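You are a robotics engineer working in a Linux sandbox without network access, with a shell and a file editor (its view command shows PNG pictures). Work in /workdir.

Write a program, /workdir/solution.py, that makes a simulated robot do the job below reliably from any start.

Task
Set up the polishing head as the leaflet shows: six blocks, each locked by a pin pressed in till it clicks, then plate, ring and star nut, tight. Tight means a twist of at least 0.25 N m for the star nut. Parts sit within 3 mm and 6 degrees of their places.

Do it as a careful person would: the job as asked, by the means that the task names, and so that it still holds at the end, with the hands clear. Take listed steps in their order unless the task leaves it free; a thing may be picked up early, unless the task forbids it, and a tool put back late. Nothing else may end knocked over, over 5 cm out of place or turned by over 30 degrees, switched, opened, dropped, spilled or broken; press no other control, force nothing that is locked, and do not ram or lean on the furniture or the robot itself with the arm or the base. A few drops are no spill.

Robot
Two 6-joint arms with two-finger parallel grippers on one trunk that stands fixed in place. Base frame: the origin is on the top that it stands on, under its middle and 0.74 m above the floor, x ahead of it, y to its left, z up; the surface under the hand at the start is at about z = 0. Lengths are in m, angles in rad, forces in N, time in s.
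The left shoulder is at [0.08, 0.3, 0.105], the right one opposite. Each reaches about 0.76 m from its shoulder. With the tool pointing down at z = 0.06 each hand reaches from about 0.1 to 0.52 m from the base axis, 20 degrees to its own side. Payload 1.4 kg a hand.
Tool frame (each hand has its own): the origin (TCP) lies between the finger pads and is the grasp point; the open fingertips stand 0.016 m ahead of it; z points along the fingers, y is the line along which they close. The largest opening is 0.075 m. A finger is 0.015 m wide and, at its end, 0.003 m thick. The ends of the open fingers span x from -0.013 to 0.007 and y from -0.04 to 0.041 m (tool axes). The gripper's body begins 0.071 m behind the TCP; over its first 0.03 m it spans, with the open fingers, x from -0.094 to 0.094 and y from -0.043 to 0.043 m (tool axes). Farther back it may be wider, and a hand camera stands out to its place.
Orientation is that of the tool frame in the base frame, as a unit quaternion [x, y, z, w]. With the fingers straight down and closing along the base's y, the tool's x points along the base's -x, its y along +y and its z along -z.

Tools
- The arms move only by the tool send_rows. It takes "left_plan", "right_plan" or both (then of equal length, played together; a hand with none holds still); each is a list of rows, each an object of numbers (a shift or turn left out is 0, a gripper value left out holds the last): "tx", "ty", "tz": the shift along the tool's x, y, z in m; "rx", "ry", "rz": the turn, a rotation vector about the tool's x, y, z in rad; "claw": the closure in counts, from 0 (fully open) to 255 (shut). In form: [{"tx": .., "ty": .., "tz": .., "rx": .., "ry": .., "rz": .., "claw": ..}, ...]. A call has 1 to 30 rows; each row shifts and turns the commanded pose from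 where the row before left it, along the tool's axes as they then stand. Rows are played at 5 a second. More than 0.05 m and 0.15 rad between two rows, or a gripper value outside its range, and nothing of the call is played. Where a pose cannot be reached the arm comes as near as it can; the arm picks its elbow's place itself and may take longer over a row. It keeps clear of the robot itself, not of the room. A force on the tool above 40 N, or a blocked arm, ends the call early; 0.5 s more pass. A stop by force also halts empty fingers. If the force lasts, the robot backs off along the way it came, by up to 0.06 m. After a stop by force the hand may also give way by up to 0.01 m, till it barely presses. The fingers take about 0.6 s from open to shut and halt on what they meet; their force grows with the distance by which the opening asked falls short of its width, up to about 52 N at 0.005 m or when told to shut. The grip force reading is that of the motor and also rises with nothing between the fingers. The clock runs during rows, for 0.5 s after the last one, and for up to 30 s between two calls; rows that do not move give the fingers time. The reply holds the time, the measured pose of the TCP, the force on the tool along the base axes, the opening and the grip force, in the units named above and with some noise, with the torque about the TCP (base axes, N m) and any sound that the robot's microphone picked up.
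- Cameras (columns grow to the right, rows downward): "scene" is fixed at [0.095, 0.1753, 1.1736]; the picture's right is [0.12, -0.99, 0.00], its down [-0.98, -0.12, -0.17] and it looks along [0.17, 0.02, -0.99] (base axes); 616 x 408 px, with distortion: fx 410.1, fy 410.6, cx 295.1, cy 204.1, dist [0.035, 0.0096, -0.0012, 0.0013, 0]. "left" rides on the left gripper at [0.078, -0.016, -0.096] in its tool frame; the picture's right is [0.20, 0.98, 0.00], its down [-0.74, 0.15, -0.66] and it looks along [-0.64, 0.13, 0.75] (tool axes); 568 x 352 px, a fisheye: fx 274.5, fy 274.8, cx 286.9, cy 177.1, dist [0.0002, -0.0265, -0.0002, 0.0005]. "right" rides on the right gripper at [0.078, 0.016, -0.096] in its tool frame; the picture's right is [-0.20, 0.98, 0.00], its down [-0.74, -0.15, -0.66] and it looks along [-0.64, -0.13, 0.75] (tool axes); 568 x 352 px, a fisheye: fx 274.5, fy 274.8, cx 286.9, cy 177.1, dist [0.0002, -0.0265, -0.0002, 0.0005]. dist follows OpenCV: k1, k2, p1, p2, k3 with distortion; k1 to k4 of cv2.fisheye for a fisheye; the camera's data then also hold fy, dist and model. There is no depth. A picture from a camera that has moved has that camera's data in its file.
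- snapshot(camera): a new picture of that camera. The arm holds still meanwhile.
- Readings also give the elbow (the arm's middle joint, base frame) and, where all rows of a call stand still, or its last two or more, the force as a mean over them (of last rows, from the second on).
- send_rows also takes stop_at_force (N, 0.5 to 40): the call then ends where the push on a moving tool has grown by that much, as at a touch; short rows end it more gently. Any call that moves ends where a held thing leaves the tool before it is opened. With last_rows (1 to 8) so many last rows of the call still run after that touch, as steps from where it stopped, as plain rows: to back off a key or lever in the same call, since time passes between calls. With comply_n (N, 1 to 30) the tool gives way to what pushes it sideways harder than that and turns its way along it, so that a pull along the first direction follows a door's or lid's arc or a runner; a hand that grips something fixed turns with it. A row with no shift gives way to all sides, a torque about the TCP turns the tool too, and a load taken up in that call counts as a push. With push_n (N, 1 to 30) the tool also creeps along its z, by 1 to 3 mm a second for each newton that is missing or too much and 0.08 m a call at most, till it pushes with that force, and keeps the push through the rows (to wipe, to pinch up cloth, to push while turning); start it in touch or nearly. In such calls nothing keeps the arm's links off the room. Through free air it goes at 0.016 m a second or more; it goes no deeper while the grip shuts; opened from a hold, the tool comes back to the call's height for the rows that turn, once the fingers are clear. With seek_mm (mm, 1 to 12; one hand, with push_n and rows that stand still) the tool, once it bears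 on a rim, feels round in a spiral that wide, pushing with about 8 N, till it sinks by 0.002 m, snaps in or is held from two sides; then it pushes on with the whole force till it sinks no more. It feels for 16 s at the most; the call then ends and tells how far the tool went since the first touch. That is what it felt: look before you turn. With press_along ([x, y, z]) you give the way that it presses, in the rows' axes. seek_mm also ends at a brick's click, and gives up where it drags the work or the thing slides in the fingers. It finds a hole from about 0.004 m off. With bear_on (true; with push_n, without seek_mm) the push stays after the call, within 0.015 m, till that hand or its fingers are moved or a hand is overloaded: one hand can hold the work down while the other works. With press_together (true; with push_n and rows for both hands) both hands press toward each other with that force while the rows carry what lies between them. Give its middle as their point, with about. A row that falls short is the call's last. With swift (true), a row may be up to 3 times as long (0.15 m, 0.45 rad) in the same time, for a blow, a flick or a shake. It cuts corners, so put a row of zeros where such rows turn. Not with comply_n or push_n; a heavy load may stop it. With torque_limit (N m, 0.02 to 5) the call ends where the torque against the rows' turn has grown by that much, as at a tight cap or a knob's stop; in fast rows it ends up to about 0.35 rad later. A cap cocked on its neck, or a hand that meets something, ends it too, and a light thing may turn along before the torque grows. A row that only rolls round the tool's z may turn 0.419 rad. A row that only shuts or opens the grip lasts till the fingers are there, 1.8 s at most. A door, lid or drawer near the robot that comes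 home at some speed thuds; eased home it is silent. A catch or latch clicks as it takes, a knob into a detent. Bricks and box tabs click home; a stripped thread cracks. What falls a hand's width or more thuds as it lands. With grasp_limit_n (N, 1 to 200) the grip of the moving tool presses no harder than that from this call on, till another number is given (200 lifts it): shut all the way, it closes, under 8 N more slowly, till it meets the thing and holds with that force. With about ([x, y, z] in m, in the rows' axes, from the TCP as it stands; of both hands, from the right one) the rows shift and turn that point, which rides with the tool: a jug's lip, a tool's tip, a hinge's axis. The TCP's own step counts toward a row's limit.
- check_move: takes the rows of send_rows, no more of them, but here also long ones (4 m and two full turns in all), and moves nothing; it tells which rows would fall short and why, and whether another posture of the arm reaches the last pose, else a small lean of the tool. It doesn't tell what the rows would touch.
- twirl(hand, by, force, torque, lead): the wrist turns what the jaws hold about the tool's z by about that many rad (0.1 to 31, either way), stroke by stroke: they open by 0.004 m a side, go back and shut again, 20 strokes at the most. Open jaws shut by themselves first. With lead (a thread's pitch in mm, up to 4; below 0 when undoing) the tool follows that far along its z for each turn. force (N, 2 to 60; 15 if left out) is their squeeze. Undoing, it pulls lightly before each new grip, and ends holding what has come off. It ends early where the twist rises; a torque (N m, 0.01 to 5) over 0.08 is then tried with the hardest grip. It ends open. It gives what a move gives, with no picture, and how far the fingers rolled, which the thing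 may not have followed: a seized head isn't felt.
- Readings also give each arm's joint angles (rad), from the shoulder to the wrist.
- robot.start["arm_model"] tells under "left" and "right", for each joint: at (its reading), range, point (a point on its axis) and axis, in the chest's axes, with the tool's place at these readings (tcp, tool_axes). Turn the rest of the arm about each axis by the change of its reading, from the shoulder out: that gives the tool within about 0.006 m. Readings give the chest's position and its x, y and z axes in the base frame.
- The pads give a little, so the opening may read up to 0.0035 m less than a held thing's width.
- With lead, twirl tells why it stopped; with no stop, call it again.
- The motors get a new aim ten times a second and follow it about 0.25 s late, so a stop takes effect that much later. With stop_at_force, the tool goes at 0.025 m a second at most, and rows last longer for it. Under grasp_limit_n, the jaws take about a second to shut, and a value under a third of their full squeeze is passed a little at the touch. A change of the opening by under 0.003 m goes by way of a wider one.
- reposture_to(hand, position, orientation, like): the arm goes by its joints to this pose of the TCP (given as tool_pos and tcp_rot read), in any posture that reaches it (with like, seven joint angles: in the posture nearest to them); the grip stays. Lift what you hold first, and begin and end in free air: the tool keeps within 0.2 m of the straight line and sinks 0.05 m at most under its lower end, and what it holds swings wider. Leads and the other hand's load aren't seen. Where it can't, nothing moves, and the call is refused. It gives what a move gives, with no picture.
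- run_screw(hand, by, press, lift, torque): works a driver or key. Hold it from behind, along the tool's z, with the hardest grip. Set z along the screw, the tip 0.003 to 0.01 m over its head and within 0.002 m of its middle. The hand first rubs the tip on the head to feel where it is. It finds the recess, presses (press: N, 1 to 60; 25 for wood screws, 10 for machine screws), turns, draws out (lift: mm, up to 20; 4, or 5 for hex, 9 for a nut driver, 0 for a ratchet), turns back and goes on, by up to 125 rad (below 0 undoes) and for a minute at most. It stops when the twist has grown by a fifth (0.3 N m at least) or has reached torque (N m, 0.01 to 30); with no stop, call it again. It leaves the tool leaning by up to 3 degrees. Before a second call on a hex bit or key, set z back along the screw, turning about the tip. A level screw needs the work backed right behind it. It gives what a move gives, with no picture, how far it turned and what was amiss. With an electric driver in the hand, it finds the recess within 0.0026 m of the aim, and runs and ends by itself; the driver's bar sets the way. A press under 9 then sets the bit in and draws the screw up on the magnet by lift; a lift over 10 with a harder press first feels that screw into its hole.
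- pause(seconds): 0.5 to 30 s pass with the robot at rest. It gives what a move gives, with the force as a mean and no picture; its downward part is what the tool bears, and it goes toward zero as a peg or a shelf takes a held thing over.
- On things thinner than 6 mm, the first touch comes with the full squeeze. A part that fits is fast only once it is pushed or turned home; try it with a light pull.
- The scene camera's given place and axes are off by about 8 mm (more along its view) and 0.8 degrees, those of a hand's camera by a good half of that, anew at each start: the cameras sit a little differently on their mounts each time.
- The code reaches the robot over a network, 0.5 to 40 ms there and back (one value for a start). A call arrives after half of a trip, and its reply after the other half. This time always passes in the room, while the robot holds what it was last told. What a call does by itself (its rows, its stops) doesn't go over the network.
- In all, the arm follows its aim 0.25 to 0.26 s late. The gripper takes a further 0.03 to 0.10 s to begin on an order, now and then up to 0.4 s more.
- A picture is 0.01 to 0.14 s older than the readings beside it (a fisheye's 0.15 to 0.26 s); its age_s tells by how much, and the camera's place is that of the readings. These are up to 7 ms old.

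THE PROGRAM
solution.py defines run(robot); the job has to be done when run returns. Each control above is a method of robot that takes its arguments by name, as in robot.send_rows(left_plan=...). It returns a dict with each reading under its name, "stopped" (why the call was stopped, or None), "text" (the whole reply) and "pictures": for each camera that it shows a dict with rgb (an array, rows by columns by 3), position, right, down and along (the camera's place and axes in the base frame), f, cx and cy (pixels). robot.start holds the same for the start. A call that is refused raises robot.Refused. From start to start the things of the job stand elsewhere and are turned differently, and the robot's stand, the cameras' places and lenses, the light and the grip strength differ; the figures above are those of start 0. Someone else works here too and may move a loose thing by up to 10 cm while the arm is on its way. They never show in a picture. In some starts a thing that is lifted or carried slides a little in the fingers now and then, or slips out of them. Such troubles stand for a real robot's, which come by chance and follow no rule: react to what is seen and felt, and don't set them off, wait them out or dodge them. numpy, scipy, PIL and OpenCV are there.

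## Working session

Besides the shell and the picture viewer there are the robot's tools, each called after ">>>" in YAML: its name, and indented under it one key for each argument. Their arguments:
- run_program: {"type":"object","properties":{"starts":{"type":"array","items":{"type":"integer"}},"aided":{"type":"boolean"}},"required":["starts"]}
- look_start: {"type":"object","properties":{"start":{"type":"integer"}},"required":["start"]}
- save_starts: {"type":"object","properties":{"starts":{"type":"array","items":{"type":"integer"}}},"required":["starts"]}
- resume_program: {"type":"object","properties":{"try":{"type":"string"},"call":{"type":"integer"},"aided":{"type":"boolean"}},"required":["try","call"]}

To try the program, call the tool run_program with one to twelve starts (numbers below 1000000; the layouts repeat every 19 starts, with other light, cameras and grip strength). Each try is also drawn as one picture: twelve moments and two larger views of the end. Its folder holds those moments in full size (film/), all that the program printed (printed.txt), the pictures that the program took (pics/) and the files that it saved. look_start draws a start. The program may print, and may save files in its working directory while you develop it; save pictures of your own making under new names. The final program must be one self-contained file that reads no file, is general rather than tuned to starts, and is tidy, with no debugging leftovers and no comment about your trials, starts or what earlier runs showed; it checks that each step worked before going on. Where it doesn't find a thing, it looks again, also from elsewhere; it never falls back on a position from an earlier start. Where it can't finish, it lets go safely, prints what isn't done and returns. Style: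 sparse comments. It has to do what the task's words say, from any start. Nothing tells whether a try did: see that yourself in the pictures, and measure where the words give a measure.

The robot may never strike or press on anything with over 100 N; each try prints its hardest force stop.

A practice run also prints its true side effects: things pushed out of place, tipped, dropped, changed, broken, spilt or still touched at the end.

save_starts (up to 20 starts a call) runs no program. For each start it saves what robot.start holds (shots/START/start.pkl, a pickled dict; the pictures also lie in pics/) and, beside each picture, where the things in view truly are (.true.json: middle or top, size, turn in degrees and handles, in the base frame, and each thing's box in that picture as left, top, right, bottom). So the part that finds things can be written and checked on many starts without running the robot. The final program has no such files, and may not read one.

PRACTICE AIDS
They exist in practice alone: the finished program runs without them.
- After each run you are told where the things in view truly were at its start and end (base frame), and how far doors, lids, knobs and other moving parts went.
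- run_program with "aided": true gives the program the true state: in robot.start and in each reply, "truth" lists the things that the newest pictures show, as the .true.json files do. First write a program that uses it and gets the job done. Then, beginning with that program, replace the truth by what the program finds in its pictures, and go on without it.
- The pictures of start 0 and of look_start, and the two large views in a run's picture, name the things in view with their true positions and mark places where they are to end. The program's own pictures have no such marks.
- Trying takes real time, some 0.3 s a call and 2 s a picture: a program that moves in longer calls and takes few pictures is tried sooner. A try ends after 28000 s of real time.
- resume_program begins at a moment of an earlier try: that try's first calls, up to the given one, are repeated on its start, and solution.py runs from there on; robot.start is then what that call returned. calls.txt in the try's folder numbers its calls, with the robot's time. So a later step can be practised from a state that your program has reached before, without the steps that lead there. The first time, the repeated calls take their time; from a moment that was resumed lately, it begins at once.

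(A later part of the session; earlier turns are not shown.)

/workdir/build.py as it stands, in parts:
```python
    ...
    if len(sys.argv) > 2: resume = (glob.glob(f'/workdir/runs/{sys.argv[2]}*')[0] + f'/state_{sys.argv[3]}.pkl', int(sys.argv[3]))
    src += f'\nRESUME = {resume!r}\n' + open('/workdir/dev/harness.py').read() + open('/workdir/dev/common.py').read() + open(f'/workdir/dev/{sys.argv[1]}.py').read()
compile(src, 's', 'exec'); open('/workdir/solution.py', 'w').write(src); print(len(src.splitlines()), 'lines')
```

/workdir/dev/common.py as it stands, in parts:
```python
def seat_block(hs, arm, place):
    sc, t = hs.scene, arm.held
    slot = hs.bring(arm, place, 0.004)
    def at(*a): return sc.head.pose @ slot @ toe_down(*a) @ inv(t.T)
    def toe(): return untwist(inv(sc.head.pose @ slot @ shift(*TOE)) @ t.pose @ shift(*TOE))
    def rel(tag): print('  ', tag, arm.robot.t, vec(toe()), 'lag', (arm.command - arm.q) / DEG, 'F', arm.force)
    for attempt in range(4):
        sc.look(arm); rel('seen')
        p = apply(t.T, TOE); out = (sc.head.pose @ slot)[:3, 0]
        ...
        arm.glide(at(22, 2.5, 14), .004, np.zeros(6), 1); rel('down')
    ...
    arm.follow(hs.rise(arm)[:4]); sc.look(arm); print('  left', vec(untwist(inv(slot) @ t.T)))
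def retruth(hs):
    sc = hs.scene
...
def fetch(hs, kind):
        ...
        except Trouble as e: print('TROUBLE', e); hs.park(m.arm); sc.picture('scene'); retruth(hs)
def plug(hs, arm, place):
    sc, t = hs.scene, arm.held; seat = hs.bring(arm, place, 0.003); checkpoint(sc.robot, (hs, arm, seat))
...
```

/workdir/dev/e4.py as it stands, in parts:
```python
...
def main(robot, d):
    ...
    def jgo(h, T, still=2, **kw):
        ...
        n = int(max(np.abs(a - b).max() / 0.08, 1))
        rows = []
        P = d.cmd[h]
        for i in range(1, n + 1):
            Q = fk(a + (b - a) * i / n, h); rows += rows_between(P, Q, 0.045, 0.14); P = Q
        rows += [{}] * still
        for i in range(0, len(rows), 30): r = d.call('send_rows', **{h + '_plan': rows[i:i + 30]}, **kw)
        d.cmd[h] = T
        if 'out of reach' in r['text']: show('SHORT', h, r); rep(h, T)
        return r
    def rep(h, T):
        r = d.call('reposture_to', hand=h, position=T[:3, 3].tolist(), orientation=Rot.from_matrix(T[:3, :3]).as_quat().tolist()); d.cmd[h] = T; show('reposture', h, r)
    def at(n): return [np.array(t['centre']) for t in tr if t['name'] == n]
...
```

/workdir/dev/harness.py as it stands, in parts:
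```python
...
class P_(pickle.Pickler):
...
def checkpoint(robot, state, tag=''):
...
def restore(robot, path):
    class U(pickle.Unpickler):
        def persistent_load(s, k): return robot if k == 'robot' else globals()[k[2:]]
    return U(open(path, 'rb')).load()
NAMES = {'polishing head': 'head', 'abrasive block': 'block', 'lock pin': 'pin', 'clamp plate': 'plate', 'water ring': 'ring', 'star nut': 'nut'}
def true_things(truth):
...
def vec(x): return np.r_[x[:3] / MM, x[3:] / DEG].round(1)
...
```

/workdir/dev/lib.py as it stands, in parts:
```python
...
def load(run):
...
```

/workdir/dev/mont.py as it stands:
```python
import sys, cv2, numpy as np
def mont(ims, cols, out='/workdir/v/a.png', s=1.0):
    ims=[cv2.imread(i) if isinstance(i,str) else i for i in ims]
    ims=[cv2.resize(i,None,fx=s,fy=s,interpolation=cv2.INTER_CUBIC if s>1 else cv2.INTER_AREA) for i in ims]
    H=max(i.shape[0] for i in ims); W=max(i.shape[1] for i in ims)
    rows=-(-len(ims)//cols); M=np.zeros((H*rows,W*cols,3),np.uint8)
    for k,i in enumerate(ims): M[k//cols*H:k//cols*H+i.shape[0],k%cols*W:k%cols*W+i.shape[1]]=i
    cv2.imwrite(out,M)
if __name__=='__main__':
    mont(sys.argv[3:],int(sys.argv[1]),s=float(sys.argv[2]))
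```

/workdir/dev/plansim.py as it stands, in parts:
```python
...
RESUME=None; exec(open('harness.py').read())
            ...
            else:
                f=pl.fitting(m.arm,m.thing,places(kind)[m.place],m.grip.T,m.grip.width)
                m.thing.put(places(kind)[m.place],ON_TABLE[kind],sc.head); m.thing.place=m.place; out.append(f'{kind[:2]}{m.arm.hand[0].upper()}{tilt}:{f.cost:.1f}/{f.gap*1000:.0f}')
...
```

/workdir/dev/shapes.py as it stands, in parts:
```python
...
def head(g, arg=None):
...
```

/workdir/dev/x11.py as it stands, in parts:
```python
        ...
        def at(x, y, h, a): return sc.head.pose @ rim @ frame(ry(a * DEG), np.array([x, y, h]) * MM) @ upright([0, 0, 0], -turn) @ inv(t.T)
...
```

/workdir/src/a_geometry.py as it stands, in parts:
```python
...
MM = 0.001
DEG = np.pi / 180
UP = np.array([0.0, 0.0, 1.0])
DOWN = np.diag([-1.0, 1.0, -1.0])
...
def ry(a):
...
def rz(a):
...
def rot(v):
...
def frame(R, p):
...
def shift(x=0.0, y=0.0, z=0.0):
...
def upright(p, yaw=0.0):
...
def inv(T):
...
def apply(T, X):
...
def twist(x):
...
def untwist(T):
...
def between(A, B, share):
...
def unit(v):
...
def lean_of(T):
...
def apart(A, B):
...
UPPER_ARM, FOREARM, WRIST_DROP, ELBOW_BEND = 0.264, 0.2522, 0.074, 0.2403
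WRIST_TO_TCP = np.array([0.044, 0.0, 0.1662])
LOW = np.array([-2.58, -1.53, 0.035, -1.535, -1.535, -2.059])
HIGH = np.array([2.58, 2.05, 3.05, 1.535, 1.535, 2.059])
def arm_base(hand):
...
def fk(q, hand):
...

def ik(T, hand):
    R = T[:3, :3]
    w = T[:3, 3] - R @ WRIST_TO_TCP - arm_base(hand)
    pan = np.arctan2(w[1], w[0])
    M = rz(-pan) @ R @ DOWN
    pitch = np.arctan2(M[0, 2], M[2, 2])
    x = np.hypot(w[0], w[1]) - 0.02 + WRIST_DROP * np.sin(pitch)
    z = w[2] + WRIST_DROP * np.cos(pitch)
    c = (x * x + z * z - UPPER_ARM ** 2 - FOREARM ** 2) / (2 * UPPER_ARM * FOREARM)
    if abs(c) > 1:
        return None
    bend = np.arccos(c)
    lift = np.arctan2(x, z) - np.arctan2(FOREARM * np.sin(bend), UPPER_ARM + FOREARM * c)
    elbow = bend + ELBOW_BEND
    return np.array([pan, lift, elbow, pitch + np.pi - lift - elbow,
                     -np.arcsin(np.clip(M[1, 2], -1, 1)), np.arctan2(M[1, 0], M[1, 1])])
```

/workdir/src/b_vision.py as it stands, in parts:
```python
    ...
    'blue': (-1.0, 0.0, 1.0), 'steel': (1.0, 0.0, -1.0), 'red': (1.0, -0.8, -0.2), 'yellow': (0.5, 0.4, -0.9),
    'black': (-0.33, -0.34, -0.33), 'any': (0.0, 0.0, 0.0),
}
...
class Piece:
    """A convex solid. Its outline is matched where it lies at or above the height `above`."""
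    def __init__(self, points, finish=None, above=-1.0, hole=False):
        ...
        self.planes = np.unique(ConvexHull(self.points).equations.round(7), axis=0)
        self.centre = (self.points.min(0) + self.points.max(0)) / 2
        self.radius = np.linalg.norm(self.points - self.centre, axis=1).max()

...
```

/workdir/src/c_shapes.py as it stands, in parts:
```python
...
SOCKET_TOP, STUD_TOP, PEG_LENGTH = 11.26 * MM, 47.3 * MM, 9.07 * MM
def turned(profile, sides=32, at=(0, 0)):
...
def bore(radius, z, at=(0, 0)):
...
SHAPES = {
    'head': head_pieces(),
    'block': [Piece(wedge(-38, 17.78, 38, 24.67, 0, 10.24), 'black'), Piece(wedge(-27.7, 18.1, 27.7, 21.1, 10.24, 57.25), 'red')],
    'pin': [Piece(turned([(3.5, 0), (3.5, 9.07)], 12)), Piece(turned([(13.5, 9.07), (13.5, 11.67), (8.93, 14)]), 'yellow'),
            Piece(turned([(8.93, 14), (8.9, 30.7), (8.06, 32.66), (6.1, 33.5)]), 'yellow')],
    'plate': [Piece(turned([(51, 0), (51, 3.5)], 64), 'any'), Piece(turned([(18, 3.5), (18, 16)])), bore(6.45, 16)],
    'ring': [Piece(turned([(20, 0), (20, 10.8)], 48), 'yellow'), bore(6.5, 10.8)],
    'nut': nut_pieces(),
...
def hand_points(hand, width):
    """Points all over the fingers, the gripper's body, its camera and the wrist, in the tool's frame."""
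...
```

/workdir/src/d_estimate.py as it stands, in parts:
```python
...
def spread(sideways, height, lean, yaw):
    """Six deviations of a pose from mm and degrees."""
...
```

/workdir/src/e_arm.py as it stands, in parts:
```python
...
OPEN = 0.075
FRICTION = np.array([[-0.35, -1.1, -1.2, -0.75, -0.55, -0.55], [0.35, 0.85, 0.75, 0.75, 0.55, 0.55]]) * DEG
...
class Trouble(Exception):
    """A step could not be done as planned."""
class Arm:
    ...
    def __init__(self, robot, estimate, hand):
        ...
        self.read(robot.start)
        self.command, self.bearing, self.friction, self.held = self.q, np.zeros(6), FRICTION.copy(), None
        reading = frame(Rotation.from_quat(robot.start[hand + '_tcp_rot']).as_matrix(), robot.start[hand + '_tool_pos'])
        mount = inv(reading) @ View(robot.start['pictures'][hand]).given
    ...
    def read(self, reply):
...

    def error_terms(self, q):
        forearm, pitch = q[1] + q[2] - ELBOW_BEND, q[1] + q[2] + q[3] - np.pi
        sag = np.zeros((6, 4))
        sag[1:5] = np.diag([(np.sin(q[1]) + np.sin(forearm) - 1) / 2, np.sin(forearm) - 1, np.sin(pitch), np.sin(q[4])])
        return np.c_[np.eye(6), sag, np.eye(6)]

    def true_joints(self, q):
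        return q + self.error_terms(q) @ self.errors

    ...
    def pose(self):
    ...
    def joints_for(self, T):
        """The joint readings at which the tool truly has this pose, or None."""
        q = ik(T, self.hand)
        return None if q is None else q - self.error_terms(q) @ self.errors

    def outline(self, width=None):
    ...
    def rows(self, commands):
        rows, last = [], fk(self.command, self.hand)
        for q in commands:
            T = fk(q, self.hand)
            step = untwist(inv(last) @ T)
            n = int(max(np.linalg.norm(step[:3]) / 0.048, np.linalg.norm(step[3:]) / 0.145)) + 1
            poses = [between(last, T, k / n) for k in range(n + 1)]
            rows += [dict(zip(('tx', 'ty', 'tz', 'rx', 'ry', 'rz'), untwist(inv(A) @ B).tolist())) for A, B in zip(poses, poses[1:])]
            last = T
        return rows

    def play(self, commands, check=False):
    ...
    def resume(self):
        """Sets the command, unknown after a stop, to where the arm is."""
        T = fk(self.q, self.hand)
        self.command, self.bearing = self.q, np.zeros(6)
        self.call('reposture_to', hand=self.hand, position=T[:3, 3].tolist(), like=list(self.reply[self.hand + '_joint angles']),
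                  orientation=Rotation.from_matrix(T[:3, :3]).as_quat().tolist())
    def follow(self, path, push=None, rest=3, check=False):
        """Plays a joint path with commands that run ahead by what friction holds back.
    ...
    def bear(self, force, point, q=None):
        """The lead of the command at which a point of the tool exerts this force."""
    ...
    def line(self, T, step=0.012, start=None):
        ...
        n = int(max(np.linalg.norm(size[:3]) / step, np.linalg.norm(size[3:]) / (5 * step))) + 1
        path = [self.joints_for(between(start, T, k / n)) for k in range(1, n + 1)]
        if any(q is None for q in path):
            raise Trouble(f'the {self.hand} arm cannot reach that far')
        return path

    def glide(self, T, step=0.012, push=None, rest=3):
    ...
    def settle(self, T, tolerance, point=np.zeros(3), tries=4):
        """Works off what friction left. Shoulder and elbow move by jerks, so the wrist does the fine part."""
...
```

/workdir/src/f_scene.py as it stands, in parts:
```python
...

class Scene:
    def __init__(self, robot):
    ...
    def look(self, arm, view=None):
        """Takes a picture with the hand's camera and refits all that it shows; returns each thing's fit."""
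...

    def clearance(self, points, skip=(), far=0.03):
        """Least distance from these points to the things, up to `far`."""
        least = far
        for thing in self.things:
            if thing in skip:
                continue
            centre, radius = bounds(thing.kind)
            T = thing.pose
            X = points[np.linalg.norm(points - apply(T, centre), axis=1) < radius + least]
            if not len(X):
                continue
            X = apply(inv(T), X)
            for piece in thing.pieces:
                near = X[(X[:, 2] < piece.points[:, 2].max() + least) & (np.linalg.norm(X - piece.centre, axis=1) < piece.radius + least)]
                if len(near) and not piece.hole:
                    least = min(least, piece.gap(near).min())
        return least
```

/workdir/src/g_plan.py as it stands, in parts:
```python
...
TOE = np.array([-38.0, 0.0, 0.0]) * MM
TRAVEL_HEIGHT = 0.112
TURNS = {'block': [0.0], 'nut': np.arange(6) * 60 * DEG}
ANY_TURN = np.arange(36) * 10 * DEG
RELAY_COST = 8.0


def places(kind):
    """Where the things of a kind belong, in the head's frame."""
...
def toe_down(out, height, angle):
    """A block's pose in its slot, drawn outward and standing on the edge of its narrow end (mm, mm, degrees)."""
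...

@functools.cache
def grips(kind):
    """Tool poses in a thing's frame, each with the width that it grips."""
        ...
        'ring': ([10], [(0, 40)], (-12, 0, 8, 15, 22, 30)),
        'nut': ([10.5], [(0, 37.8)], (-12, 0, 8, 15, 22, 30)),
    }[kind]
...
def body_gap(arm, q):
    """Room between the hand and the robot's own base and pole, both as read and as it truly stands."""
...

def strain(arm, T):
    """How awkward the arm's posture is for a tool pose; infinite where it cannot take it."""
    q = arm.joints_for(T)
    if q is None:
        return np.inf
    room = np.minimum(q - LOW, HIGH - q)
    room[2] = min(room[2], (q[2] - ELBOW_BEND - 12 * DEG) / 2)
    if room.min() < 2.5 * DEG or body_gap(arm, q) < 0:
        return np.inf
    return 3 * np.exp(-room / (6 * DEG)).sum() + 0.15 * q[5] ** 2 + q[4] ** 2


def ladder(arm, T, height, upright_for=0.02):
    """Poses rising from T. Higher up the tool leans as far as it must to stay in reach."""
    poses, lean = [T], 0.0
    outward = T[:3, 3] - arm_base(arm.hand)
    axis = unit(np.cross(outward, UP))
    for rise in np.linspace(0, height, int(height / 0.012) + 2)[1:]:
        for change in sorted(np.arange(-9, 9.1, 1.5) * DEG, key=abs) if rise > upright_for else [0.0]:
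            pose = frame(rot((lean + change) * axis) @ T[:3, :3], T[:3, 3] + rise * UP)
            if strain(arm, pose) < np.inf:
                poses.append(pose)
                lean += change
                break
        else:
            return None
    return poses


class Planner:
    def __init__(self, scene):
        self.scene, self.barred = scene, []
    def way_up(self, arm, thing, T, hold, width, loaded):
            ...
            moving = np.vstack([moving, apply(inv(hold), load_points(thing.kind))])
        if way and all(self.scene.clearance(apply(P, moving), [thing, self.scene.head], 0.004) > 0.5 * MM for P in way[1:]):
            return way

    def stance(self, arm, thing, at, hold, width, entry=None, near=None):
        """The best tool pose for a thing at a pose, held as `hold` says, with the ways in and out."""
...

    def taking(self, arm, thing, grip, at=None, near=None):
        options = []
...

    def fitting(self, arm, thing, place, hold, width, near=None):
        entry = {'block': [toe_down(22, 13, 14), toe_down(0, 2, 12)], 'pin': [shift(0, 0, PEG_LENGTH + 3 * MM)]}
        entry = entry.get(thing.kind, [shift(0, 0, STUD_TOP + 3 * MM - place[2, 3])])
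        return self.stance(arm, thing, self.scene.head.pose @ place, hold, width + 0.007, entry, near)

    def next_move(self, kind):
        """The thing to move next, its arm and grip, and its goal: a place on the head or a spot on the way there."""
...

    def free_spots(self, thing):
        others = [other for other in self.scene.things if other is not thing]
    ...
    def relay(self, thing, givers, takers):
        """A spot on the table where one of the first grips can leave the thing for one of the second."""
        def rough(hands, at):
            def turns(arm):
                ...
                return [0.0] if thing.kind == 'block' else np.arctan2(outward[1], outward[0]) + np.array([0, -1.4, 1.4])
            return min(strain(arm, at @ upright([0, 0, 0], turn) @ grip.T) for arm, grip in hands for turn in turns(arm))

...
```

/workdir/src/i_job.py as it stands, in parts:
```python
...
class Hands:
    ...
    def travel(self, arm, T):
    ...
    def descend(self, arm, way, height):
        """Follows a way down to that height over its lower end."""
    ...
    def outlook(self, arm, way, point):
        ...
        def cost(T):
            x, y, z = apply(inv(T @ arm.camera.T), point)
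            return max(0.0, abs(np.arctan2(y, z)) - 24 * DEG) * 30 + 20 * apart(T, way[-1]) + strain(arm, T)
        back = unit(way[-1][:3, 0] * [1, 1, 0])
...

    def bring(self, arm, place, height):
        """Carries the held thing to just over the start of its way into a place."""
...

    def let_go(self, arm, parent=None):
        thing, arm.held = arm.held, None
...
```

```bash
cd /workdir && python3 - <<'E'
import re
def sub(f, a, b):
    s = open(f).read(); assert s.count(a) == 1, (f, a, s.count(a)); open(f, 'w').write(s.replace(a, b))
s = open('src/a_geometry.py').read()
s = s[:s.index('def ik(')] + '''def ik(T, hand):
    """Joint angles for a tool pose or a stack of them; not a number where there are none."""
    R = T[..., :3, :3]
    x, y, z = np.moveaxis(T[..., :3, 3] - R @ WRIST_TO_TCP - arm_base(hand), -1, 0)
    pan = np.arctan2(y, x)
    c, s = np.cos(pan), np.sin(pan)
    across = c[..., None] * R[..., 1, :] - s[..., None] * R[..., 0, :]
    pitch = np.arctan2(-c * R[..., 0, 2] - s * R[..., 1, 2], -R[..., 2, 2])
    x, z = np.hypot(x, y) - 0.02 + WRIST_DROP * np.sin(pitch), z + WRIST_DROP * np.cos(pitch)
    c = (x * x + z * z - UPPER_ARM ** 2 - FOREARM ** 2) / (2 * UPPER_ARM * FOREARM)
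    bend = np.arccos(np.where(abs(c) > 1, np.nan, c))
    lift = np.arctan2(x, z) - np.arctan2(FOREARM * np.sin(bend), UPPER_ARM + FOREARM * c)
    elbow = bend + ELBOW_BEND
    return np.stack([pan, lift, elbow, pitch + np.pi - lift - elbow, np.arcsin(np.clip(across[..., 2], -1, 1)),
                     np.arctan2(-across[..., 0], across[..., 1])], -1)
'''
open('src/a_geometry.py', 'w').write(s)
sub('src/b_vision.py', "'black': (-0.33, -0.34, -0.33), 'any'", "'amber': (0.3, 0.0, -1.0), 'black': (-0.33, -0.34, -0.33), 'any'")
sub('src/c_shapes.py', "[Piece(turned([(20, 0), (20, 10.8)], 48), 'yellow'), bore(6.5, 10.8)]", "[Piece(turned([(19.8, 0), (19.8, 10.9)], 48), 'amber'), bore(6.2, 10.9)]")
sub('src/e_arm.py', '''    def error_terms(self, q):
        forearm, pitch = q[1] + q[2] - ELBOW_BEND, q[1] + q[2] + q[3] - np.pi
        sag = np.zeros((6, 4))
        sag[1:5] = np.diag([(np.sin(q[1]) + np.sin(forearm) - 1) / 2, np.sin(forearm) - 1, np.sin(pitch), np.sin(q[4])])
        return np.c_[np.eye(6), sag, np.eye(6)]
''', '''    def error_terms(self, q):
        _, lift, elbow, wrist, sway, _ = np.moveaxis(q, -1, 0)
        forearm = np.sin(lift + elbow - ELBOW_BEND) - 1
        terms = np.broadcast_to(np.c_[np.eye(6), np.zeros((6, 4)), np.eye(6)], q.shape + (16,)).copy()
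        for k, sag in enumerate(((np.sin(lift) + forearm) / 2, forearm, -np.sin(lift + elbow + wrist), np.sin(sway))):
            terms[..., 1 + k, 6 + k] = sag
        return terms
''')
sub('src/e_arm.py', '''        """The joint readings at which the tool truly has this pose, or None."""
        q = ik(T, self.hand)
        return None if q is None else q - self.error_terms(q) @ self.errors
''', '''        """The joint readings at which the tool truly has this pose."""
        q = ik(T, self.hand)
        return q - self.error_terms(q) @ self.errors
''')
sub('src/e_arm.py', '''        rows, last = [], fk(self.command, self.hand)
        for q in commands:
            T = fk(q, self.hand)
            step = untwist(inv(last) @ T)
            n = int(max(np.linalg.norm(step[:3]) / 0.048, np.linalg.norm(step[3:]) / 0.145)) + 1
            poses = [between(last, T, k / n) for k in range(n + 1)]
            rows += [dict(zip(('tx', 'ty', 'tz', 'rx', 'ry', 'rz'), untwist(inv(A) @ B).tolist())) for A, B in zip(poses, poses[1:])]
            last = T
        return rows
''', '''        rows = []
        for q in commands:
            start, T = self.aim, fk(q, self.hand)
            step = untwist(inv(start) @ T)
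            n = int(max(np.linalg.norm(step[:3]) / 0.048, np.linalg.norm(step[3:]) / 0.145)) + 1
            for k in range(1, n + 1):
                step = untwist(inv(self.aim) @ between(start, T, k / n)).round(4)
                self.aim = self.aim @ twist(step)
                rows.append(dict(zip(('tx', 'ty', 'tz', 'rx', 'ry', 'rz'), step.tolist())))
        return rows
''')
sub('src/e_arm.py', '''        T = fk(self.q, self.hand)
        self.command, self.bearing = self.q, np.zeros(6)
''', '''        self.aim = T = fk(self.q, self.hand)
        self.command, self.bearing = self.q, np.zeros(6)
''')
sub('src/e_arm.py', '''        self.command, self.bearing, self.friction, self.held = self.q, np.zeros(6), FRICTION.copy(), None
''', '''        self.command, self.aim, self.bearing = self.q, fk(self.q, hand), np.zeros(6)
        self.friction, self.held = FRICTION.copy(), None
''')
sub('src/e_arm.py', '''        path = [self.joints_for(between(start, T, k / n)) for k in range(1, n + 1)]
        if any(q is None for q in path):
            raise Trouble(f'the {self.hand} arm cannot reach that far')
        return path
''', '''        path = self.joints_for(np.array([between(start, T, k / n) for k in range(1, n + 1)]))
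        if np.isnan(path).any():
            raise Trouble(f'the {self.hand} arm cannot reach that far')
        return list(path)
''')
E
cd dev && python3 - <<'E'
from lib import *
rng=np.random.default_rng(0)
Q=rng.uniform([-1,-.5,.6,-1,-1,-1.5],[1,1,2.5,1.4,1,1.5],(200,6)); T=np.array([fk(q,'left') for q in Q])
E=abs(ik(T,'left')-Q).max(1); print(np.median(E),(E>1e-6).sum(), ik(T[0],'left')-Q[0], ik(shift(2),'left'))
E
```

```text
4.440892098500626e-16 4 [-0.     0.    -0.     6.283 -0.    -0.   ] [-0.157    nan    nan    nan  0.    -0.157]
```

```bash
cd /workdir && python3 - <<'E'
def sub(f, a, b):
    s = open(f).read(); assert s.count(a) == 1, (f, a, s.count(a)); open(f, 'w').write(s.replace(a, b))
def cut(f, a, b, new):
    s = open(f).read(); i = s.index(a); j = s.index(b, i); open(f, 'w').write(s[:i] + new + s[j:])
f = 'src/g_plan.py'
sub(f, "RELAY_COST = 8.0\n", "RELAY_COST = 8.0\nLEAN = {'pin': 15, 'plate': -9, 'ring': -12, 'nut': -12}\n")
sub(f, '''@functools.cache
def grips(kind):''', '''def mouth(kind):
    """How far above its place a round part first meets the socket or the stud."""
    return PEG_LENGTH if kind == 'pin' else STUD_TOP - places(kind)[0][2, 3]


def at_mouth(kind, heading, ahead, aside, height, lean=1.0):
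    """A round part's pose at the mouth of its place (mm), leaning so that an edge dips in as it slides along the heading."""
    turn = upright([0, 0, 0], heading)
    return shift(0, 0, mouth(kind)) @ turn @ frame(ry(lean * LEAN[kind] * DEG), np.array([ahead, aside, height]) * MM) @ inv(turn)


def approach(kind, at, pose, heading):
    """Two poses through which a thing comes to the place `at`, where it ends turned as `pose`."""
    if kind == 'block':
        return pose @ toe_down(22, 17, 14), pose @ toe_down(0, 2, 12)
    hover = shift(8 * MM * (kind == 'pin'), 0, mouth(kind) + (18 if kind == 'plate' else 13) * MM)
    return at @ hover @ inv(at) @ pose, pose @ at_mouth(kind, heading, -2, 0, -1)


@functools.cache
def grips(kind):''')
cut(f, "def strain(", "class Planner", '''def strain(arm, T):
    """How awkward the arm's posture is for tool poses; infinite where it cannot take them."""
    q = arm.joints_for(T)
    room = np.minimum(q - LOW, HIGH - q)
    room[..., 2] = np.minimum(room[..., 2], (q[..., 2] - ELBOW_BEND - 12 * DEG) / 2)
    cost = 3 * np.exp(-room / (6 * DEG)).sum(-1) + 0.15 * q[..., 5] ** 2 + q[..., 4] ** 2
    return np.where(room.min(-1) > 2.5 * DEG, cost, np.inf)


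def reachable(arm, T):
    return strain(arm, T) < np.inf and body_gap(arm, arm.joints_for(T)) > 0


def ladder(arm, T, height, upright_for=0.02):
    """Poses rising from T. Higher up the tool leans as far as it must to stay in reach."""
    poses, lean = [T], 0.0
    outward = T[:3, 3] - arm_base(arm.hand)
    axis = unit(np.cross(outward, UP))
    for rise in np.linspace(0, height, int(height / 0.012) + 2)[1:]:
        for change in sorted(np.arange(-9, 9.1, 1.5) * DEG, key=abs) if rise > upright_for else [0.0]:
            pose = frame(rot((lean + change) * axis) @ T[:3, :3], T[:3, 3] + rise * UP)
            if reachable(arm, pose):
                poses.append(pose)
                lean += change
                break
        else:
            return None
    return poses


''')
cut(f, "    def stance(", "    def taking(", '''    def stance(self, arm, thing, at, hold, width, entering=False, near=None):
        """The best tool pose for a thing at a pose, held as `hold` says, with the ways in and out."""
        if np.linalg.norm(at[:2, 3] - arm_base(arm.hand)[:2]) > 0.66:
            return None
        kind, width, options, best = thing.kind, round(min(width, OPEN), 3), [], None
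        poses = at @ np.array([upright([0, 0, 0], turn) for turn in (ANY_TURN if entering and kind == 'nut' else TURNS.get(kind, ANY_TURN))])
        view = np.arctan2(-hold[1, 0], -hold[0, 0])
        for heading in (view, view + np.pi) if entering and kind != 'block' else (view,):
            tools = np.stack([poses, *(approach(kind, at, poses, heading) if entering else ())], 1) @ hold
            costs = strain(arm, tools).max(1)
            if entering and kind == 'nut':
                costs += twirl_strain(arm, tools[:, 0]).min()
            if near is not None:
                costs += 3 * np.arccos(np.clip(((tools[:, 0, :3, :3] * near[:3, :3]).sum((1, 2)) - 1) / 2, -1, 1))
            options += zip(costs, poses, tools, itertools.repeat(heading))
        for cost, pose, tools, heading in sorted(options, key=lambda option: option[0]):
            limit, T = best.cost if best else np.inf, tools[0]
            if cost >= limit:
                break
            if any(arm is other and np.linalg.norm(untwist(inv(T) @ P) / spread(15, 15, 6, 12)) < 1 for other, P in self.barred):
                continue
            if entering:
                sight = np.linspace((tools[-1] @ inv(hold))[:3, 3] + 0.01 * UP, (tools[-1] @ arm.camera.T)[:3, 3], 14)
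                cost += 1.5 * (self.scene.clearance(sight, [thing, self.scene.head], MM) < 0)
            if cost >= limit or not all(reachable(arm, P) for P in tools):
                continue
            X = np.vstack([apply(P, hand_points(arm.hand, width)) for P in tools[::2]])
            gap = self.scene.clearance(X, [thing], 0.012)
            cost += 4 * np.exp(-gap / (3 * MM))
            if gap < 0.5 * MM or X[:, 2].min() < MM or cost >= limit:
                continue
            way_out = self.way_up(arm, thing, T, hold, width, not entering)
            way_in = way_out and self.way_up(arm, thing, tools[1], hold, width, True) if entering else way_out
            if way_in:
                best = SimpleNamespace(cost=cost, T=T, pose=pose, heading=heading, way_in=way_in, gap=gap, width=width)
        return best

''')
cut(f, "    def fitting(", "    def next_move(", '''    def fitting(self, arm, thing, place, hold, width, near=None):
        return self.stance(arm, thing, self.scene.head.pose @ place, hold, width + 0.007, True, near)

''')
sub(f, "def reachable(", '''def twirl_strain(arm, T):
    """The worst strain on turning the tool by a good stroke either way about its own axis."""
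    return np.max([strain(arm, T @ upright([0, 0, 0], turn * DEG)) for turn in (-40, 0, 40)], 0)


def reachable(''')
sub(f, "            return min(strain(arm, at @ upright([0, 0, 0], turn) @ grip.T) for arm, grip in hands for turn in turns(arm))",
       "            return min(strain(arm, np.array([at @ upright([0, 0, 0], turn) @ grip.T for turn in turns(arm)])).min() for arm, grip in hands)")
sub(f, "'nut': ([10.5], [(0, 37.8)], (-12, 0, 8, 15, 22, 30)),", "'nut': ([10.5], [(0, 37.8)], (0, 8, 15, 22, 30)),")
sub(f, "        return self.stance(arm, thing, self.scene.head.pose @ place, hold, width + 0.007, True, near)\n",
       "        if thing.kind == 'nut' and lean_of(hold @ frame(DOWN, np.zeros(3))) > 7 * DEG:\n            return None\n        return self.stance(arm, thing, self.scene.head.pose @ place, hold, width + 0.007, True, near)\n")
sub('src/i_job.py', "+ 20 * apart(T, way[-1]) + strain(arm, T)", "+ 20 * apart(T, way[-1]) + (0 if reachable(arm, T) else np.inf)")
E
cd dev && time (python3 plansim.py 0 1 2 3 4 5 6 7 8 9 > /tmp/a.txt & python3 plansim.py 10 11 12 13 14 15 16 17 18 > /tmp/b.txt; wait); cat /tmp/a.txt /tmp/b.txt
```

```text
Still running in the background as job /tmp/bash_jobs.1000/b7f319effca2 (pid 3581).
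```

```bash
cat /tmp/a.txt /tmp/b.txt; cd /workdir/dev; timeout 400 python3 -m cProfile -s tottime plansim.py 0 | head -30 | cut -c1-150
```

```text
0 169s blL10:0.3/12 blL10:0.6/8 blL10:0.3/12 blL10:0.2/12 blL0:0.4/12 blL10:0.2/12 piL22:4.1/4 piR30:3.1/1 piR12:1.1/8 piL15:1.0/7 piL0:0.6/9 piL8:0.7/8 plR30:0.8/6 riR30:1.0/5 nuR15>relay(0.16,0.02) nuL0:1.6/4
1 143s blL10:0.5/12 blL20:0.2/12 blL10:0.3/12 blL10:0.3/12 blL10:0.2/12 blL25>relay(0.34,0.44) blL10:0.2/12 piL22:6.7/2 piL30:2.5/2 piL15:1.5/7 piR12:1.2/8 piL8:0.9/8 piL8:0.8/8 plR30:1.4/5 riR30:1.3/5 nuR22>relay(0.18,0.06) nuL0:1.8/4
2 106s blL20:0.3/12 blL20:0.3/12 blL10:0.3/12 blL10:0.2/12 blL20:0.2/12 blL20:0.2/12 piR8:1.4/6 piR0:1.1/6 piR30:1.2/5 piR8:0.8/8 plR15:0.3/8 riR15:0.8/5 nuR0:2.2/4
3 143s blL10:0.2/12 blL10:0.5/8 blL10:0.2/12 blL10:0.3/12 blL10:0.3/12 blL10:0.2/12 piL22:3.8/4 piL12:2.1/3 piL15:1.0/7 piR30:1.1/5 piL8:0.8/8 piL8:0.7/8 plL22:0.3/8 riR30:1.1/5 nuR15>relay(0.18,0.02) nuL0:1.4/4
10 164s blL20:0.6/12 blL20:0.5/12 blL20:0.2/12 blL20:0.2/12 blL20:0.2/12 blL20:0.6/12 piL30:3.3/1 piR12:2.2/5 piR30:0.9/5 piL0:1.1/6 piR0:0.9/9 piR8:0.9/8 plR15:0.4/8 riR15:0.8/5 nuR0:3.2/4
11 131s blL20:0.4/12 blL20:0.4/12 blL20:0.4/12 blL20:0.2/12 blL20:0.2/12 blL10:0.4/12 piR30:3.9/1 piL30:3.5/1 piR12:1.2/8 piR0:1.1/6 piR30:0.9/5 piL0:0.8/9 plR22:0.5/8 riR22:0.9/5 nuR22>relay(0.18,0.10) nuL0:6.2/4
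12 130s blL10:0.5/12 blL20:0.2/12 blL10:0.4/12 blL20:0.1/12 blL10:0.2/12 blL10:0.2/12 piL22:4.7/4 piR12:1.7/8 piL30:1.3/5 piL0:1.0/9 piL15:0.8/7 piR30:0.7/5 plR30:1.1/5 riR30:1.1/5 nuR15>relay(0.18,0.04) nuL0:1.8/4
13 92s blL10:0.4/12 blL20:0.2/12 blL10:0.2/12 blL10:0.1/12 blL10:0.1/12 **block STUCK** piL15:0.7/7 piL0:0.8/9 piL15:0.6/7 piL8:0.5/8 piL8:0.3/8 plL22:0.3/8 riL22:0.7/5 nuL0:1.2/4
0 268s blL10:0.3/12 blL10:0.6/8 blL10:0.3/12 blL10:0.2/12 blL0:0.4/12 blL10:0.2/12 piL22:4.1/4 piR30:3.1/1 piR12:1.1/8 piL15:1.0/7 piL0:0.6/9 piL8:0.7
         41989841 function calls (41613464 primitive calls) in 271.314 seconds

   Ordered by: internal time

   ncalls  tottime  percall  cumtime  percall filename:lineno(function)
    49449   45.147    0.001  124.237    0.003 f_scene.py:97(clearance)
  2041870   44.027    0.000   44.027    0.000 {method 'reduce' of 'numpy.ufunc' objects}
  1396469   22.679    0.000   66.110    0.000 _linalg.py:2623(norm)
   132047   21.665    0.000   38.961    0.000 a_geometry.py:148(ik)
   875921   14.527    0.000   14.897    0.000 a_geometry.py:66(apply)
   166155    9.026    0.000   38.647    0.000 e_arm.py:43(error_terms)
   166236    8.639    0.000   11.441    0.000 _index_tricks_impl.py:344(__getitem__)
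    95369    7.871    0.000   18.349    0.000 a_geometry.py:126(chain)
    61259    7.031    0.000   47.287    0.001 g_plan.py:59(body_gap)
  2121642    5.608    0.000    5.608    0.000 {built-in method numpy.array}
   613740    5.393    0.000    7.853    0.000 numeric.py:1420(normalize_axis_tuple)
   592553    5.144    0.000    7.095    0.000 _twodim_base_impl.py:176(eye)
   166155    4.693    0.000    6.311    0.000 _stride_tricks_impl.py:340(_broadcast_to)
    70788    4.325    0.000   47.314    0.001 g_plan.py:72(strain)
   306870    3.914    0.000   13.599    0.000 numeric.py:1482(moveaxis)
   135455    3.891    0.000    4.972    0.000 shape_base.py:380(stack)
1074350/714219    2.988    0.000    2.988    0.000 d_estimate.py:44(pose)
   132047    2.545    0.000   72.725    0.001 e_arm.py:76(joints_for)
  3295150    2.283    0.000    2.398    0.000 {built-in method builtins.isinstance}
   289265    2.268    0.000    3.736    0.000 a_geometry.py:26(ry)
     3971    2.260    0.001  266.619    0.067 g_plan.py:119(stance)
   132084    2.203    0.000    2.203    0.000 _methods.py:98(_clip)
   242523    2.127    0.000    3.660    0.000 a_geometry.py:31(rz)
4620192/4618877    1.999    0.000    1.999    0.000 {built-in method builtins.len}
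```

```bash
cd /workdir && pkill -f plansim; python3 - <<'E'
def sub(f, a, b):
    s = open(f).read(); assert s.count(a) == 1, (f, a, s.count(a)); open(f, 'w').write(s.replace(a, b))
def cut(f, a, b, new):
    s = open(f).read(); i = s.index(a); j = s.index(b, i) if b else len(s); open(f, 'w').write(s[:i] + new + s[j:])
f = 'src/f_scene.py'
cut(f, "    def clearance(", None, '''    def clearance(self, points, skip=(), far=0.03):
        """Least distance from these points to the things, up to `far`."""
        least, points = far, np.ascontiguousarray(points.T)
        low, high = points.min(1), points.max(1)
        for thing in self.things:
            T, (centre, radius) = thing.pose, bounds(thing.kind)
            centre = apply(T, centre)
            if thing in skip or np.maximum(low - centre, centre - high).max() > radius + least:
                continue
            X = T[:3, :3].T @ (points - T[:3, 3:])
            corners = box_of(thing.kind)
            X = X[:, ((X > corners[0] - least) & (X < corners[1] + least)).all(0)]
            for piece in thing.pieces if X.size else []:
                near = X[:, ((X > piece.low - least) & (X < piece.high + least)).all(0)]
                if near.size and not piece.hole:
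                    least = min(least, piece.gap(near.T).min())
        return least
''')
cut(f, "@functools.cache\ndef bounds", "class Scene", '''@functools.cache
def box_of(kind):
    return np.min([piece.low for piece in SHAPES[kind]], 0), np.max([piece.high for piece in SHAPES[kind]], 0)


@functools.cache
def bounds(kind):
    centre = np.mean(box_of(kind), 0)[:, 0]
    return centre, max(np.linalg.norm(piece.points - centre, axis=1).max() for piece in SHAPES[kind])


''')
sub('src/b_vision.py', "        self.centre = (self.points.min(0) + self.points.max(0)) / 2\n", "        self.low, self.high = self.points.min(0)[:, None], self.points.max(0)[:, None]\n        self.centre = (self.low + self.high)[:, 0] / 2\n")
f = 'src/g_plan.py'
sub(f, "ANY_TURN = np.arange(36) * 10 * DEG\n", "ANY_TURN = np.array([upright([0, 0, 0], k * 12 * DEG) for k in range(30)])\n")
sub(f, "TURNS = {'block': [0.0], 'nut': np.arange(6) * 60 * DEG}\n", "")
sub(f, "RELAY_COST = 8.0\n", "TURNS = {'block': ANY_TURN[:1], 'nut': ANY_TURN[::5]}\nRELAY_COST = 8.0\n")
sub(f, "LEAN = {'pin': 15,", "LEAN = {'pin': 13,")
cut(f, "    def stance(", "    def free_spots(", '''    def stance(self, arm, thing, at, hold, width, entering=False, near=None, rough=False):
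        """The best tool pose for a thing at a pose, held as `hold` says. Unless rough, with a clear way in and out."""
        if np.linalg.norm(at[:2, 3] - arm_base(arm.hand)[:2]) > 0.66:
            return None
        kind, width, options, best = thing.kind, round(min(width, OPEN), 3), [], None
        poses = at @ (ANY_TURN if entering and kind == 'nut' else TURNS.get(kind, ANY_TURN))
        for quarter in range(4 if entering and kind != 'block' else 1):
            heading = np.arctan2(-hold[1, 0], -hold[0, 0]) + quarter * np.pi / 2
            tools = np.stack([poses, *(approach(kind, at, poses, heading) if entering else ())], 1) @ hold
            costs = strain(arm, tools).max(1) + 0.8 * (quarter % 2)
            if entering and kind == 'nut':
                costs += twirl_strain(arm, tools[:, 0]).min()
            if near is not None:
                costs += 3 * np.arccos(np.clip(((tools[:, 0, :3, :3] * near[:3, :3]).sum((1, 2)) - 1) / 2, -1, 1))
            options += zip(costs, poses, tools, itertools.repeat(heading))
        for cost, pose, tools, heading in sorted(options, key=lambda option: option[0]):
            limit, T = best.cost - (0.6 if rough else 0.1) if best else np.inf, tools[0]
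            if cost >= limit:
                break
            if any(arm is other and np.linalg.norm(untwist(inv(T) @ P) / spread(15, 15, 6, 12)) < 1 for other, P in self.barred):
                continue
            X = np.vstack([apply(P, hand_points(arm.hand, width)) for P in tools[::2]])
            gap = self.scene.clearance(X, [thing], 0.012)
            cost += 6 * np.exp(-gap / (2.5 * MM))
            if gap < 0.5 * MM or X[:, 2].min() < MM or cost >= limit or not all(reachable(arm, P) for P in tools):
                continue
            if entering:
                sight = np.linspace((tools[-1] @ inv(hold))[:3, 3] + 0.01 * UP, (tools[-1] @ arm.camera.T)[:3, 3], 14)
                cost += 1.0 * (self.scene.clearance(sight, [thing, self.scene.head], MM) < 0)
            way = cost < limit and (rough or self.way_up(arm, thing, T, hold, width, not entering))
            if way and entering and not rough:
                way = self.way_up(arm, thing, tools[1], hold, width, True)
            if way:
                best = SimpleNamespace(cost=cost, T=T, pose=pose, heading=heading, way=way, gap=gap, width=width)
        return best

    def taking(self, arm, thing, grip, at=None, near=None, rough=False):
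        options = []
        for play, extra in ((0.026, 0.0), (0.012, 1.0)):
            found = self.stance(arm, thing, thing.pose if at is None else at, grip.T, grip.width + play, False, near, rough)
            if found:
                found.cost += extra
                options.append(found)
                if found.gap > 5 * MM:
                    break
        return min(options, key=lambda found: found.cost, default=None)

    def fitting(self, arm, thing, place, hold, width, near=None, rough=False):
        if thing.kind == 'nut' and lean_of(hold @ frame(DOWN, np.zeros(3))) > 7 * DEG:
            return None
        return self.stance(arm, thing, self.scene.head.pose @ places(thing.kind)[place], hold, width + 0.007, True, near, rough)

    def next_move(self, kind):
        """The thing to move next, its arm and grip, and its goal: a place on the head or a spot on the way there."""
        things = [thing for thing in self.scene.things if thing.kind == kind and thing.place is None]
        taken = [thing.place for thing in self.scene.things if thing.kind == kind]
        free = [k for k in range(len(places(kind))) if k not in taken]
        hands = list(itertools.product(self.scene.arms.values(), grips(kind)))

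        @functools.cache
        def cost(taking, index, k, rough):
            arm, grip = hands[k]
            found = (self.taking(arm, things[index], grip, rough=rough) if taking else
                     self.fitting(arm, things[0], free[index], grip.T, grip.width, rough=rough))
            return found.cost + grip.cost / 2 if found else np.inf

        if not things:
            return None
        take = np.array([[cost(True, i, k, True) for k in range(len(hands))] for i in range(len(things))])
        fit = np.array([[cost(False, j, k, True) for k in range(len(hands))] for j in range(len(free))])
        relay_cost = np.full((len(take), len(fit)), RELAY_COST)
        while True:
            direct = take[:, None] + fit[None]
            relayed = take.min(1)[:, None] + fit.min(1)[None] + relay_cost
            total = np.minimum(direct.min(2), relayed)
            pairs = [pair for pair in zip(*linear_sum_assignment(np.minimum(total, 3 * RELAY_COST + 20))) if total[pair] < np.inf]
            if not pairs:
                return None
            i, j = min(pairs, key=lambda pair: (relayed[pair] < direct[pair].min(), -fit[pair[1]].min()))
            if relayed[i, j] < direct[i, j].min():
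                givers, takers = ([hands[k] for k in np.argsort(row)[:5] if row[k] < row.min() + 2] for row in (take[i], fit[j]))
                move = self.relay(things[i], givers, takers)
                if move:
                    return move
                relay_cost[i, j] = np.inf
            else:
                k = direct[i, j].argmin()
                take[i, k], fit[j, k] = cost(True, i, k, False), cost(False, j, k, False)
                if take[i, k] + fit[j, k] < direct[i, j, k] + 0.3:
                    return SimpleNamespace(thing=things[i], arm=hands[k][0], grip=hands[k][1], place=free[j], spot=None)

''')
sub(f, "        if way and all(self.scene.clearance(apply(P, moving), [thing, self.scene.head], 0.004) > 0.5 * MM for P in way[1:]):\n",
       "        if way and self.scene.clearance(np.vstack([apply(P, moving) for P in way[1:]]), [thing, self.scene.head], MM) > 0.5 * MM:\n")
s=open('src/i_job.py').read().replace('way_in','way'); open('src/i_job.py','w').write(s)
sub('dev/plansim.py', "places(kind)[m.place],m.grip.T", "m.place,m.grip.T")
E
cd dev; timeout 500 python3 -m cProfile -s tottime plansim.py 0 | head -22 | cut -c1-250
```

```text
0 37s blL10:0.3/12 blL10:0.5/8 blL10:0.2/12 blL10:0.4/8 blL0:0.3/12 blL10:0.1/12 piL15:2.6/6 piL12:2.1/4 piR12:1.1/8 piL15:0.8/7 piL8:0.8/8 piR30:1.0/5 plR30:0.7/7 riR30:1.0/5 nuR15>relay(0.16,0.02) nuL0:1.7/4
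         8246295 function calls (8083626 primitive calls) in 38.351 seconds

   Ordered by: internal time

   ncalls  tottime  percall  cumtime  percall filename:lineno(function)
    18789   14.750    0.001   24.808    0.001 f_scene.py:101(clearance)
   986304    5.863    0.000    5.863    0.000 {method 'reduce' of 'numpy.ufunc' objects}
   340742    2.801    0.000    2.889    0.000 a_geometry.py:66(apply)
    15807    1.699    0.000    2.965    0.000 a_geometry.py:148(ik)
     4052    0.909    0.000   36.200    0.009 g_plan.py:119(stance)
    18606    0.701    0.000    2.786    0.000 e_arm.py:43(error_terms)
452323/305904    0.642    0.000    0.642    0.000 d_estimate.py:44(pose)
   559454    0.616    0.000    4.950    0.000 {method 'all' of 'numpy.ndarray' objects}
    18687    0.590    0.000    0.796    0.000 _index_tricks_impl.py:344(__getitem__)
    10525    0.470    0.000    4.661    0.000 g_plan.py:72(strain)
    90726    0.402    0.000    0.551    0.000 _twodim_base_impl.py:176(eye)
    70088    0.391    0.000    0.577    0.000 numeric.py:1420(normalize_axis_tuple)
   240584    0.384    0.000    0.384    0.000 {built-in method numpy.array}
    27231    0.380    0.000    0.648    0.000 b_vision.py:121(gap)
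     8083    0.380    0.000    0.912    0.000 a_geometry.py:126(chain)
    20401    0.359    0.000    0.430    0.000 shape_base.py:380(stack)
```

```bash
cd /workdir && python3 - <<'E'
def sub(f, a, b):
    s = open(f).read(); assert s.count(a) == 1, (f, a, s.count(a)); open(f, 'w').write(s.replace(a, b))
def cut(f, a, b, new):
    s = open(f).read(); i = s.index(a); j = s.index(b, i) if b else len(s); open(f, 'w').write(s[:i] + new + s[j:])
f = 'src/i_job.py'
cut(f, "    def bring(", "    def let_go(", '''    def bring(self, arm, place):
        """Carries the held thing to the start of its way into a place; returns its end pose on the head and the heading."""
        thing, stance = arm.held, None
        for arrived in (False, True):
            stance = self.planner.fitting(arm, thing, place, inv(thing.T), arm.width, stance and stance.T)
            if stance is None:
                raise Trouble(f'the {thing.kind} cannot be fitted as it is held')
            if not arrived:
                self.travel(arm, stance.way[-1])
                self.sight(arm, thing)
        self.descend(arm, stance.way, 0.0)
        return inv(self.scene.head.pose) @ stance.pose, stance.heading

''')
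open('src/j_fit.py', 'w').write('''class Fitting:
    """One try at getting the held thing into its place."""

    def __init__(self, hands, arm, place):
        self.hands, self.scene, self.arm, self.thing = hands, hands.scene, arm, arm.held
        self.seat, self.heading = hands.bring(arm, place)

    def aim(self, step):
        """The tool pose that puts the thing at this step from its seat."""
        return self.scene.head.pose @ self.seat @ step @ inv(self.thing.T)

    def off(self, point=np.zeros(3)):
        """Where a point of the thing is, from where it belongs, in the seat's axes."""
        return apply(inv(self.scene.head.pose @ self.seat) @ self.thing.pose, point) - point

    def push(self, force, point=np.zeros(3)):
        return self.arm.bear((self.scene.head.pose @ self.seat)[:3, :3] @ force, apply(self.thing.T, point))

    def rel(self, tag):  #DEV
        turn = upright([0, 0, 0], self.heading * (self.thing.kind != 'block'))  #DEV
        base = shift(0, 0, mouth(self.thing.kind) * (self.thing.kind != 'block'))  #DEV
        print('    ', tag, self.arm.robot.t, vec(untwist(inv(self.scene.head.pose @ self.seat @ base @ turn) @ self.thing.pose @ turn)))  #DEV

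    def seat_block(self):
        """Sets the block's narrow end down between the rails, slides it to the hub and lays it flat."""
        arm, inward = self.arm, np.array([-1.0, 0.0, 0.0])
        self.scene.look(arm)
        self.rel('seen')  #DEV
        arm.settle(self.aim(toe_down(22, 13, 14)), spread(1, 2, 1.15, 1), apply(self.thing.T, TOE))
        arm.glide(self.aim(toe_down(22, 2.5, 14)), 0.004, np.zeros(6), 1)
        self.rel('down')  #DEV
        if self.off(TOE)[2] > 5.5 * MM:
            return False
        arm.glide(self.aim(toe_down(0, 2.5, 12)), 0.005, self.push(inward, TOE), 0)
        arm.glide(self.aim(toe_down(-0.7, 0.5, 6)), 0.003, self.push(inward, TOE), 0)
        arm.glide(self.aim(toe_down(-0.7, 0, 0)), 0.003, self.push(inward / 2, TOE) + self.push(-4 * UP))
        self.scene.look(arm)
        self.rel('flat')  #DEV
        return abs(self.off(TOE)[2]) < 3.5 * MM

    def enter(self, aside):
        """Slides a leaning round part over the mouth of its place till it catches, then sets it upright."""
        arm, kind, foot = self.arm, self.thing.kind, self.thing.T[:3, 3]
        step, along = functools.partial(at_mouth, kind, self.heading), rz(self.heading)[:, 0]
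        self.scene.look(arm)
        self.rel('hover')  #DEV
        arm.glide(self.aim(step(-3, aside, 6)), 0.007)
        self.scene.look(arm)
        self.rel('seen')  #DEV
        arm.settle(self.aim(step(-3, aside, 4)), spread(0.8, 2, 2, 6), foot, 3)
        self.rel('settled')  #DEV
        arm.glide(self.aim(step(-3, aside, 0)), 0.002, self.push(-3 * UP), 1)
        self.rel('down')  #DEV
        arm.glide(self.aim(step(2, aside, -0.5)), 0.002, self.push(1.5 * along - 3 * UP), 1)
        self.rel('slid')  #DEV
        arm.glide(self.aim(step(0, 0, -3, 0)), 0.006, self.push(0.5 * along - 3 * UP))
        self.rel('upright')  #DEV
        self.scene.look(arm)
        self.rel('seen')  #DEV
        off = self.off()
        return np.hypot(*off[:2]) < 3.5 * MM and off[2] < mouth(kind) - 1.5 * MM

    def lower(self):
        self.arm.glide(self.aim(np.eye(4)), 0.005, self.push(-3 * UP))
        self.scene.look(self.arm)
        self.rel('lowered')  #DEV
        return self.off()[2] < 2.5 * MM
''')
sub('dev/harness.py', "    return U(open(path, 'rb')).load()\n", """    out = U(open(path, 'rb')).load(); hs = out[0] if isinstance(out, tuple) else out
    for a in hs.scene.arms.values():
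        if not hasattr(a, 'aim'): a.aim = fk(a.command, a.hand)
    return out
""")
cut('dev/common.py', 'def seat_block', 'def retruth', '')
cut('dev/common.py', 'def plug', None, '')
E
cat > dev/x12.py <<'E'
def main(robot):
    hs = restore(robot, RESUME[0]); sc = hs.scene
    for t in list(sc.things):
        if t.kind == 'pin' and t.place is not None and np.linalg.norm((inv(places('pin')[t.place]) @ t.T)[:3, 3]) > .004: sc.things.remove(t); print('removed')
    for kind in ('plate', 'ring'):
        m = fetch(hs, kind); arm = m.arm
        for aside in (0, 0, 1.5, -1.5):
            f = Fitting(hs, arm, 0)
            if f.enter(aside) and f.lower(): break
        hs.let_go(arm, sc.head); m.thing.place = 0
        arm.follow(hs.rise(arm)[:3]); sc.look(arm); f.rel('left'); checkpoint(robot, hs)
E
python3 build.py x12 018 456; cd dev; (python3 plansim.py 1 2 3 4 5 6 7 8 9 10 11 12 13 14 15 16 17 18 > /tmp/a.txt &)
```

```text
1395 lines
```

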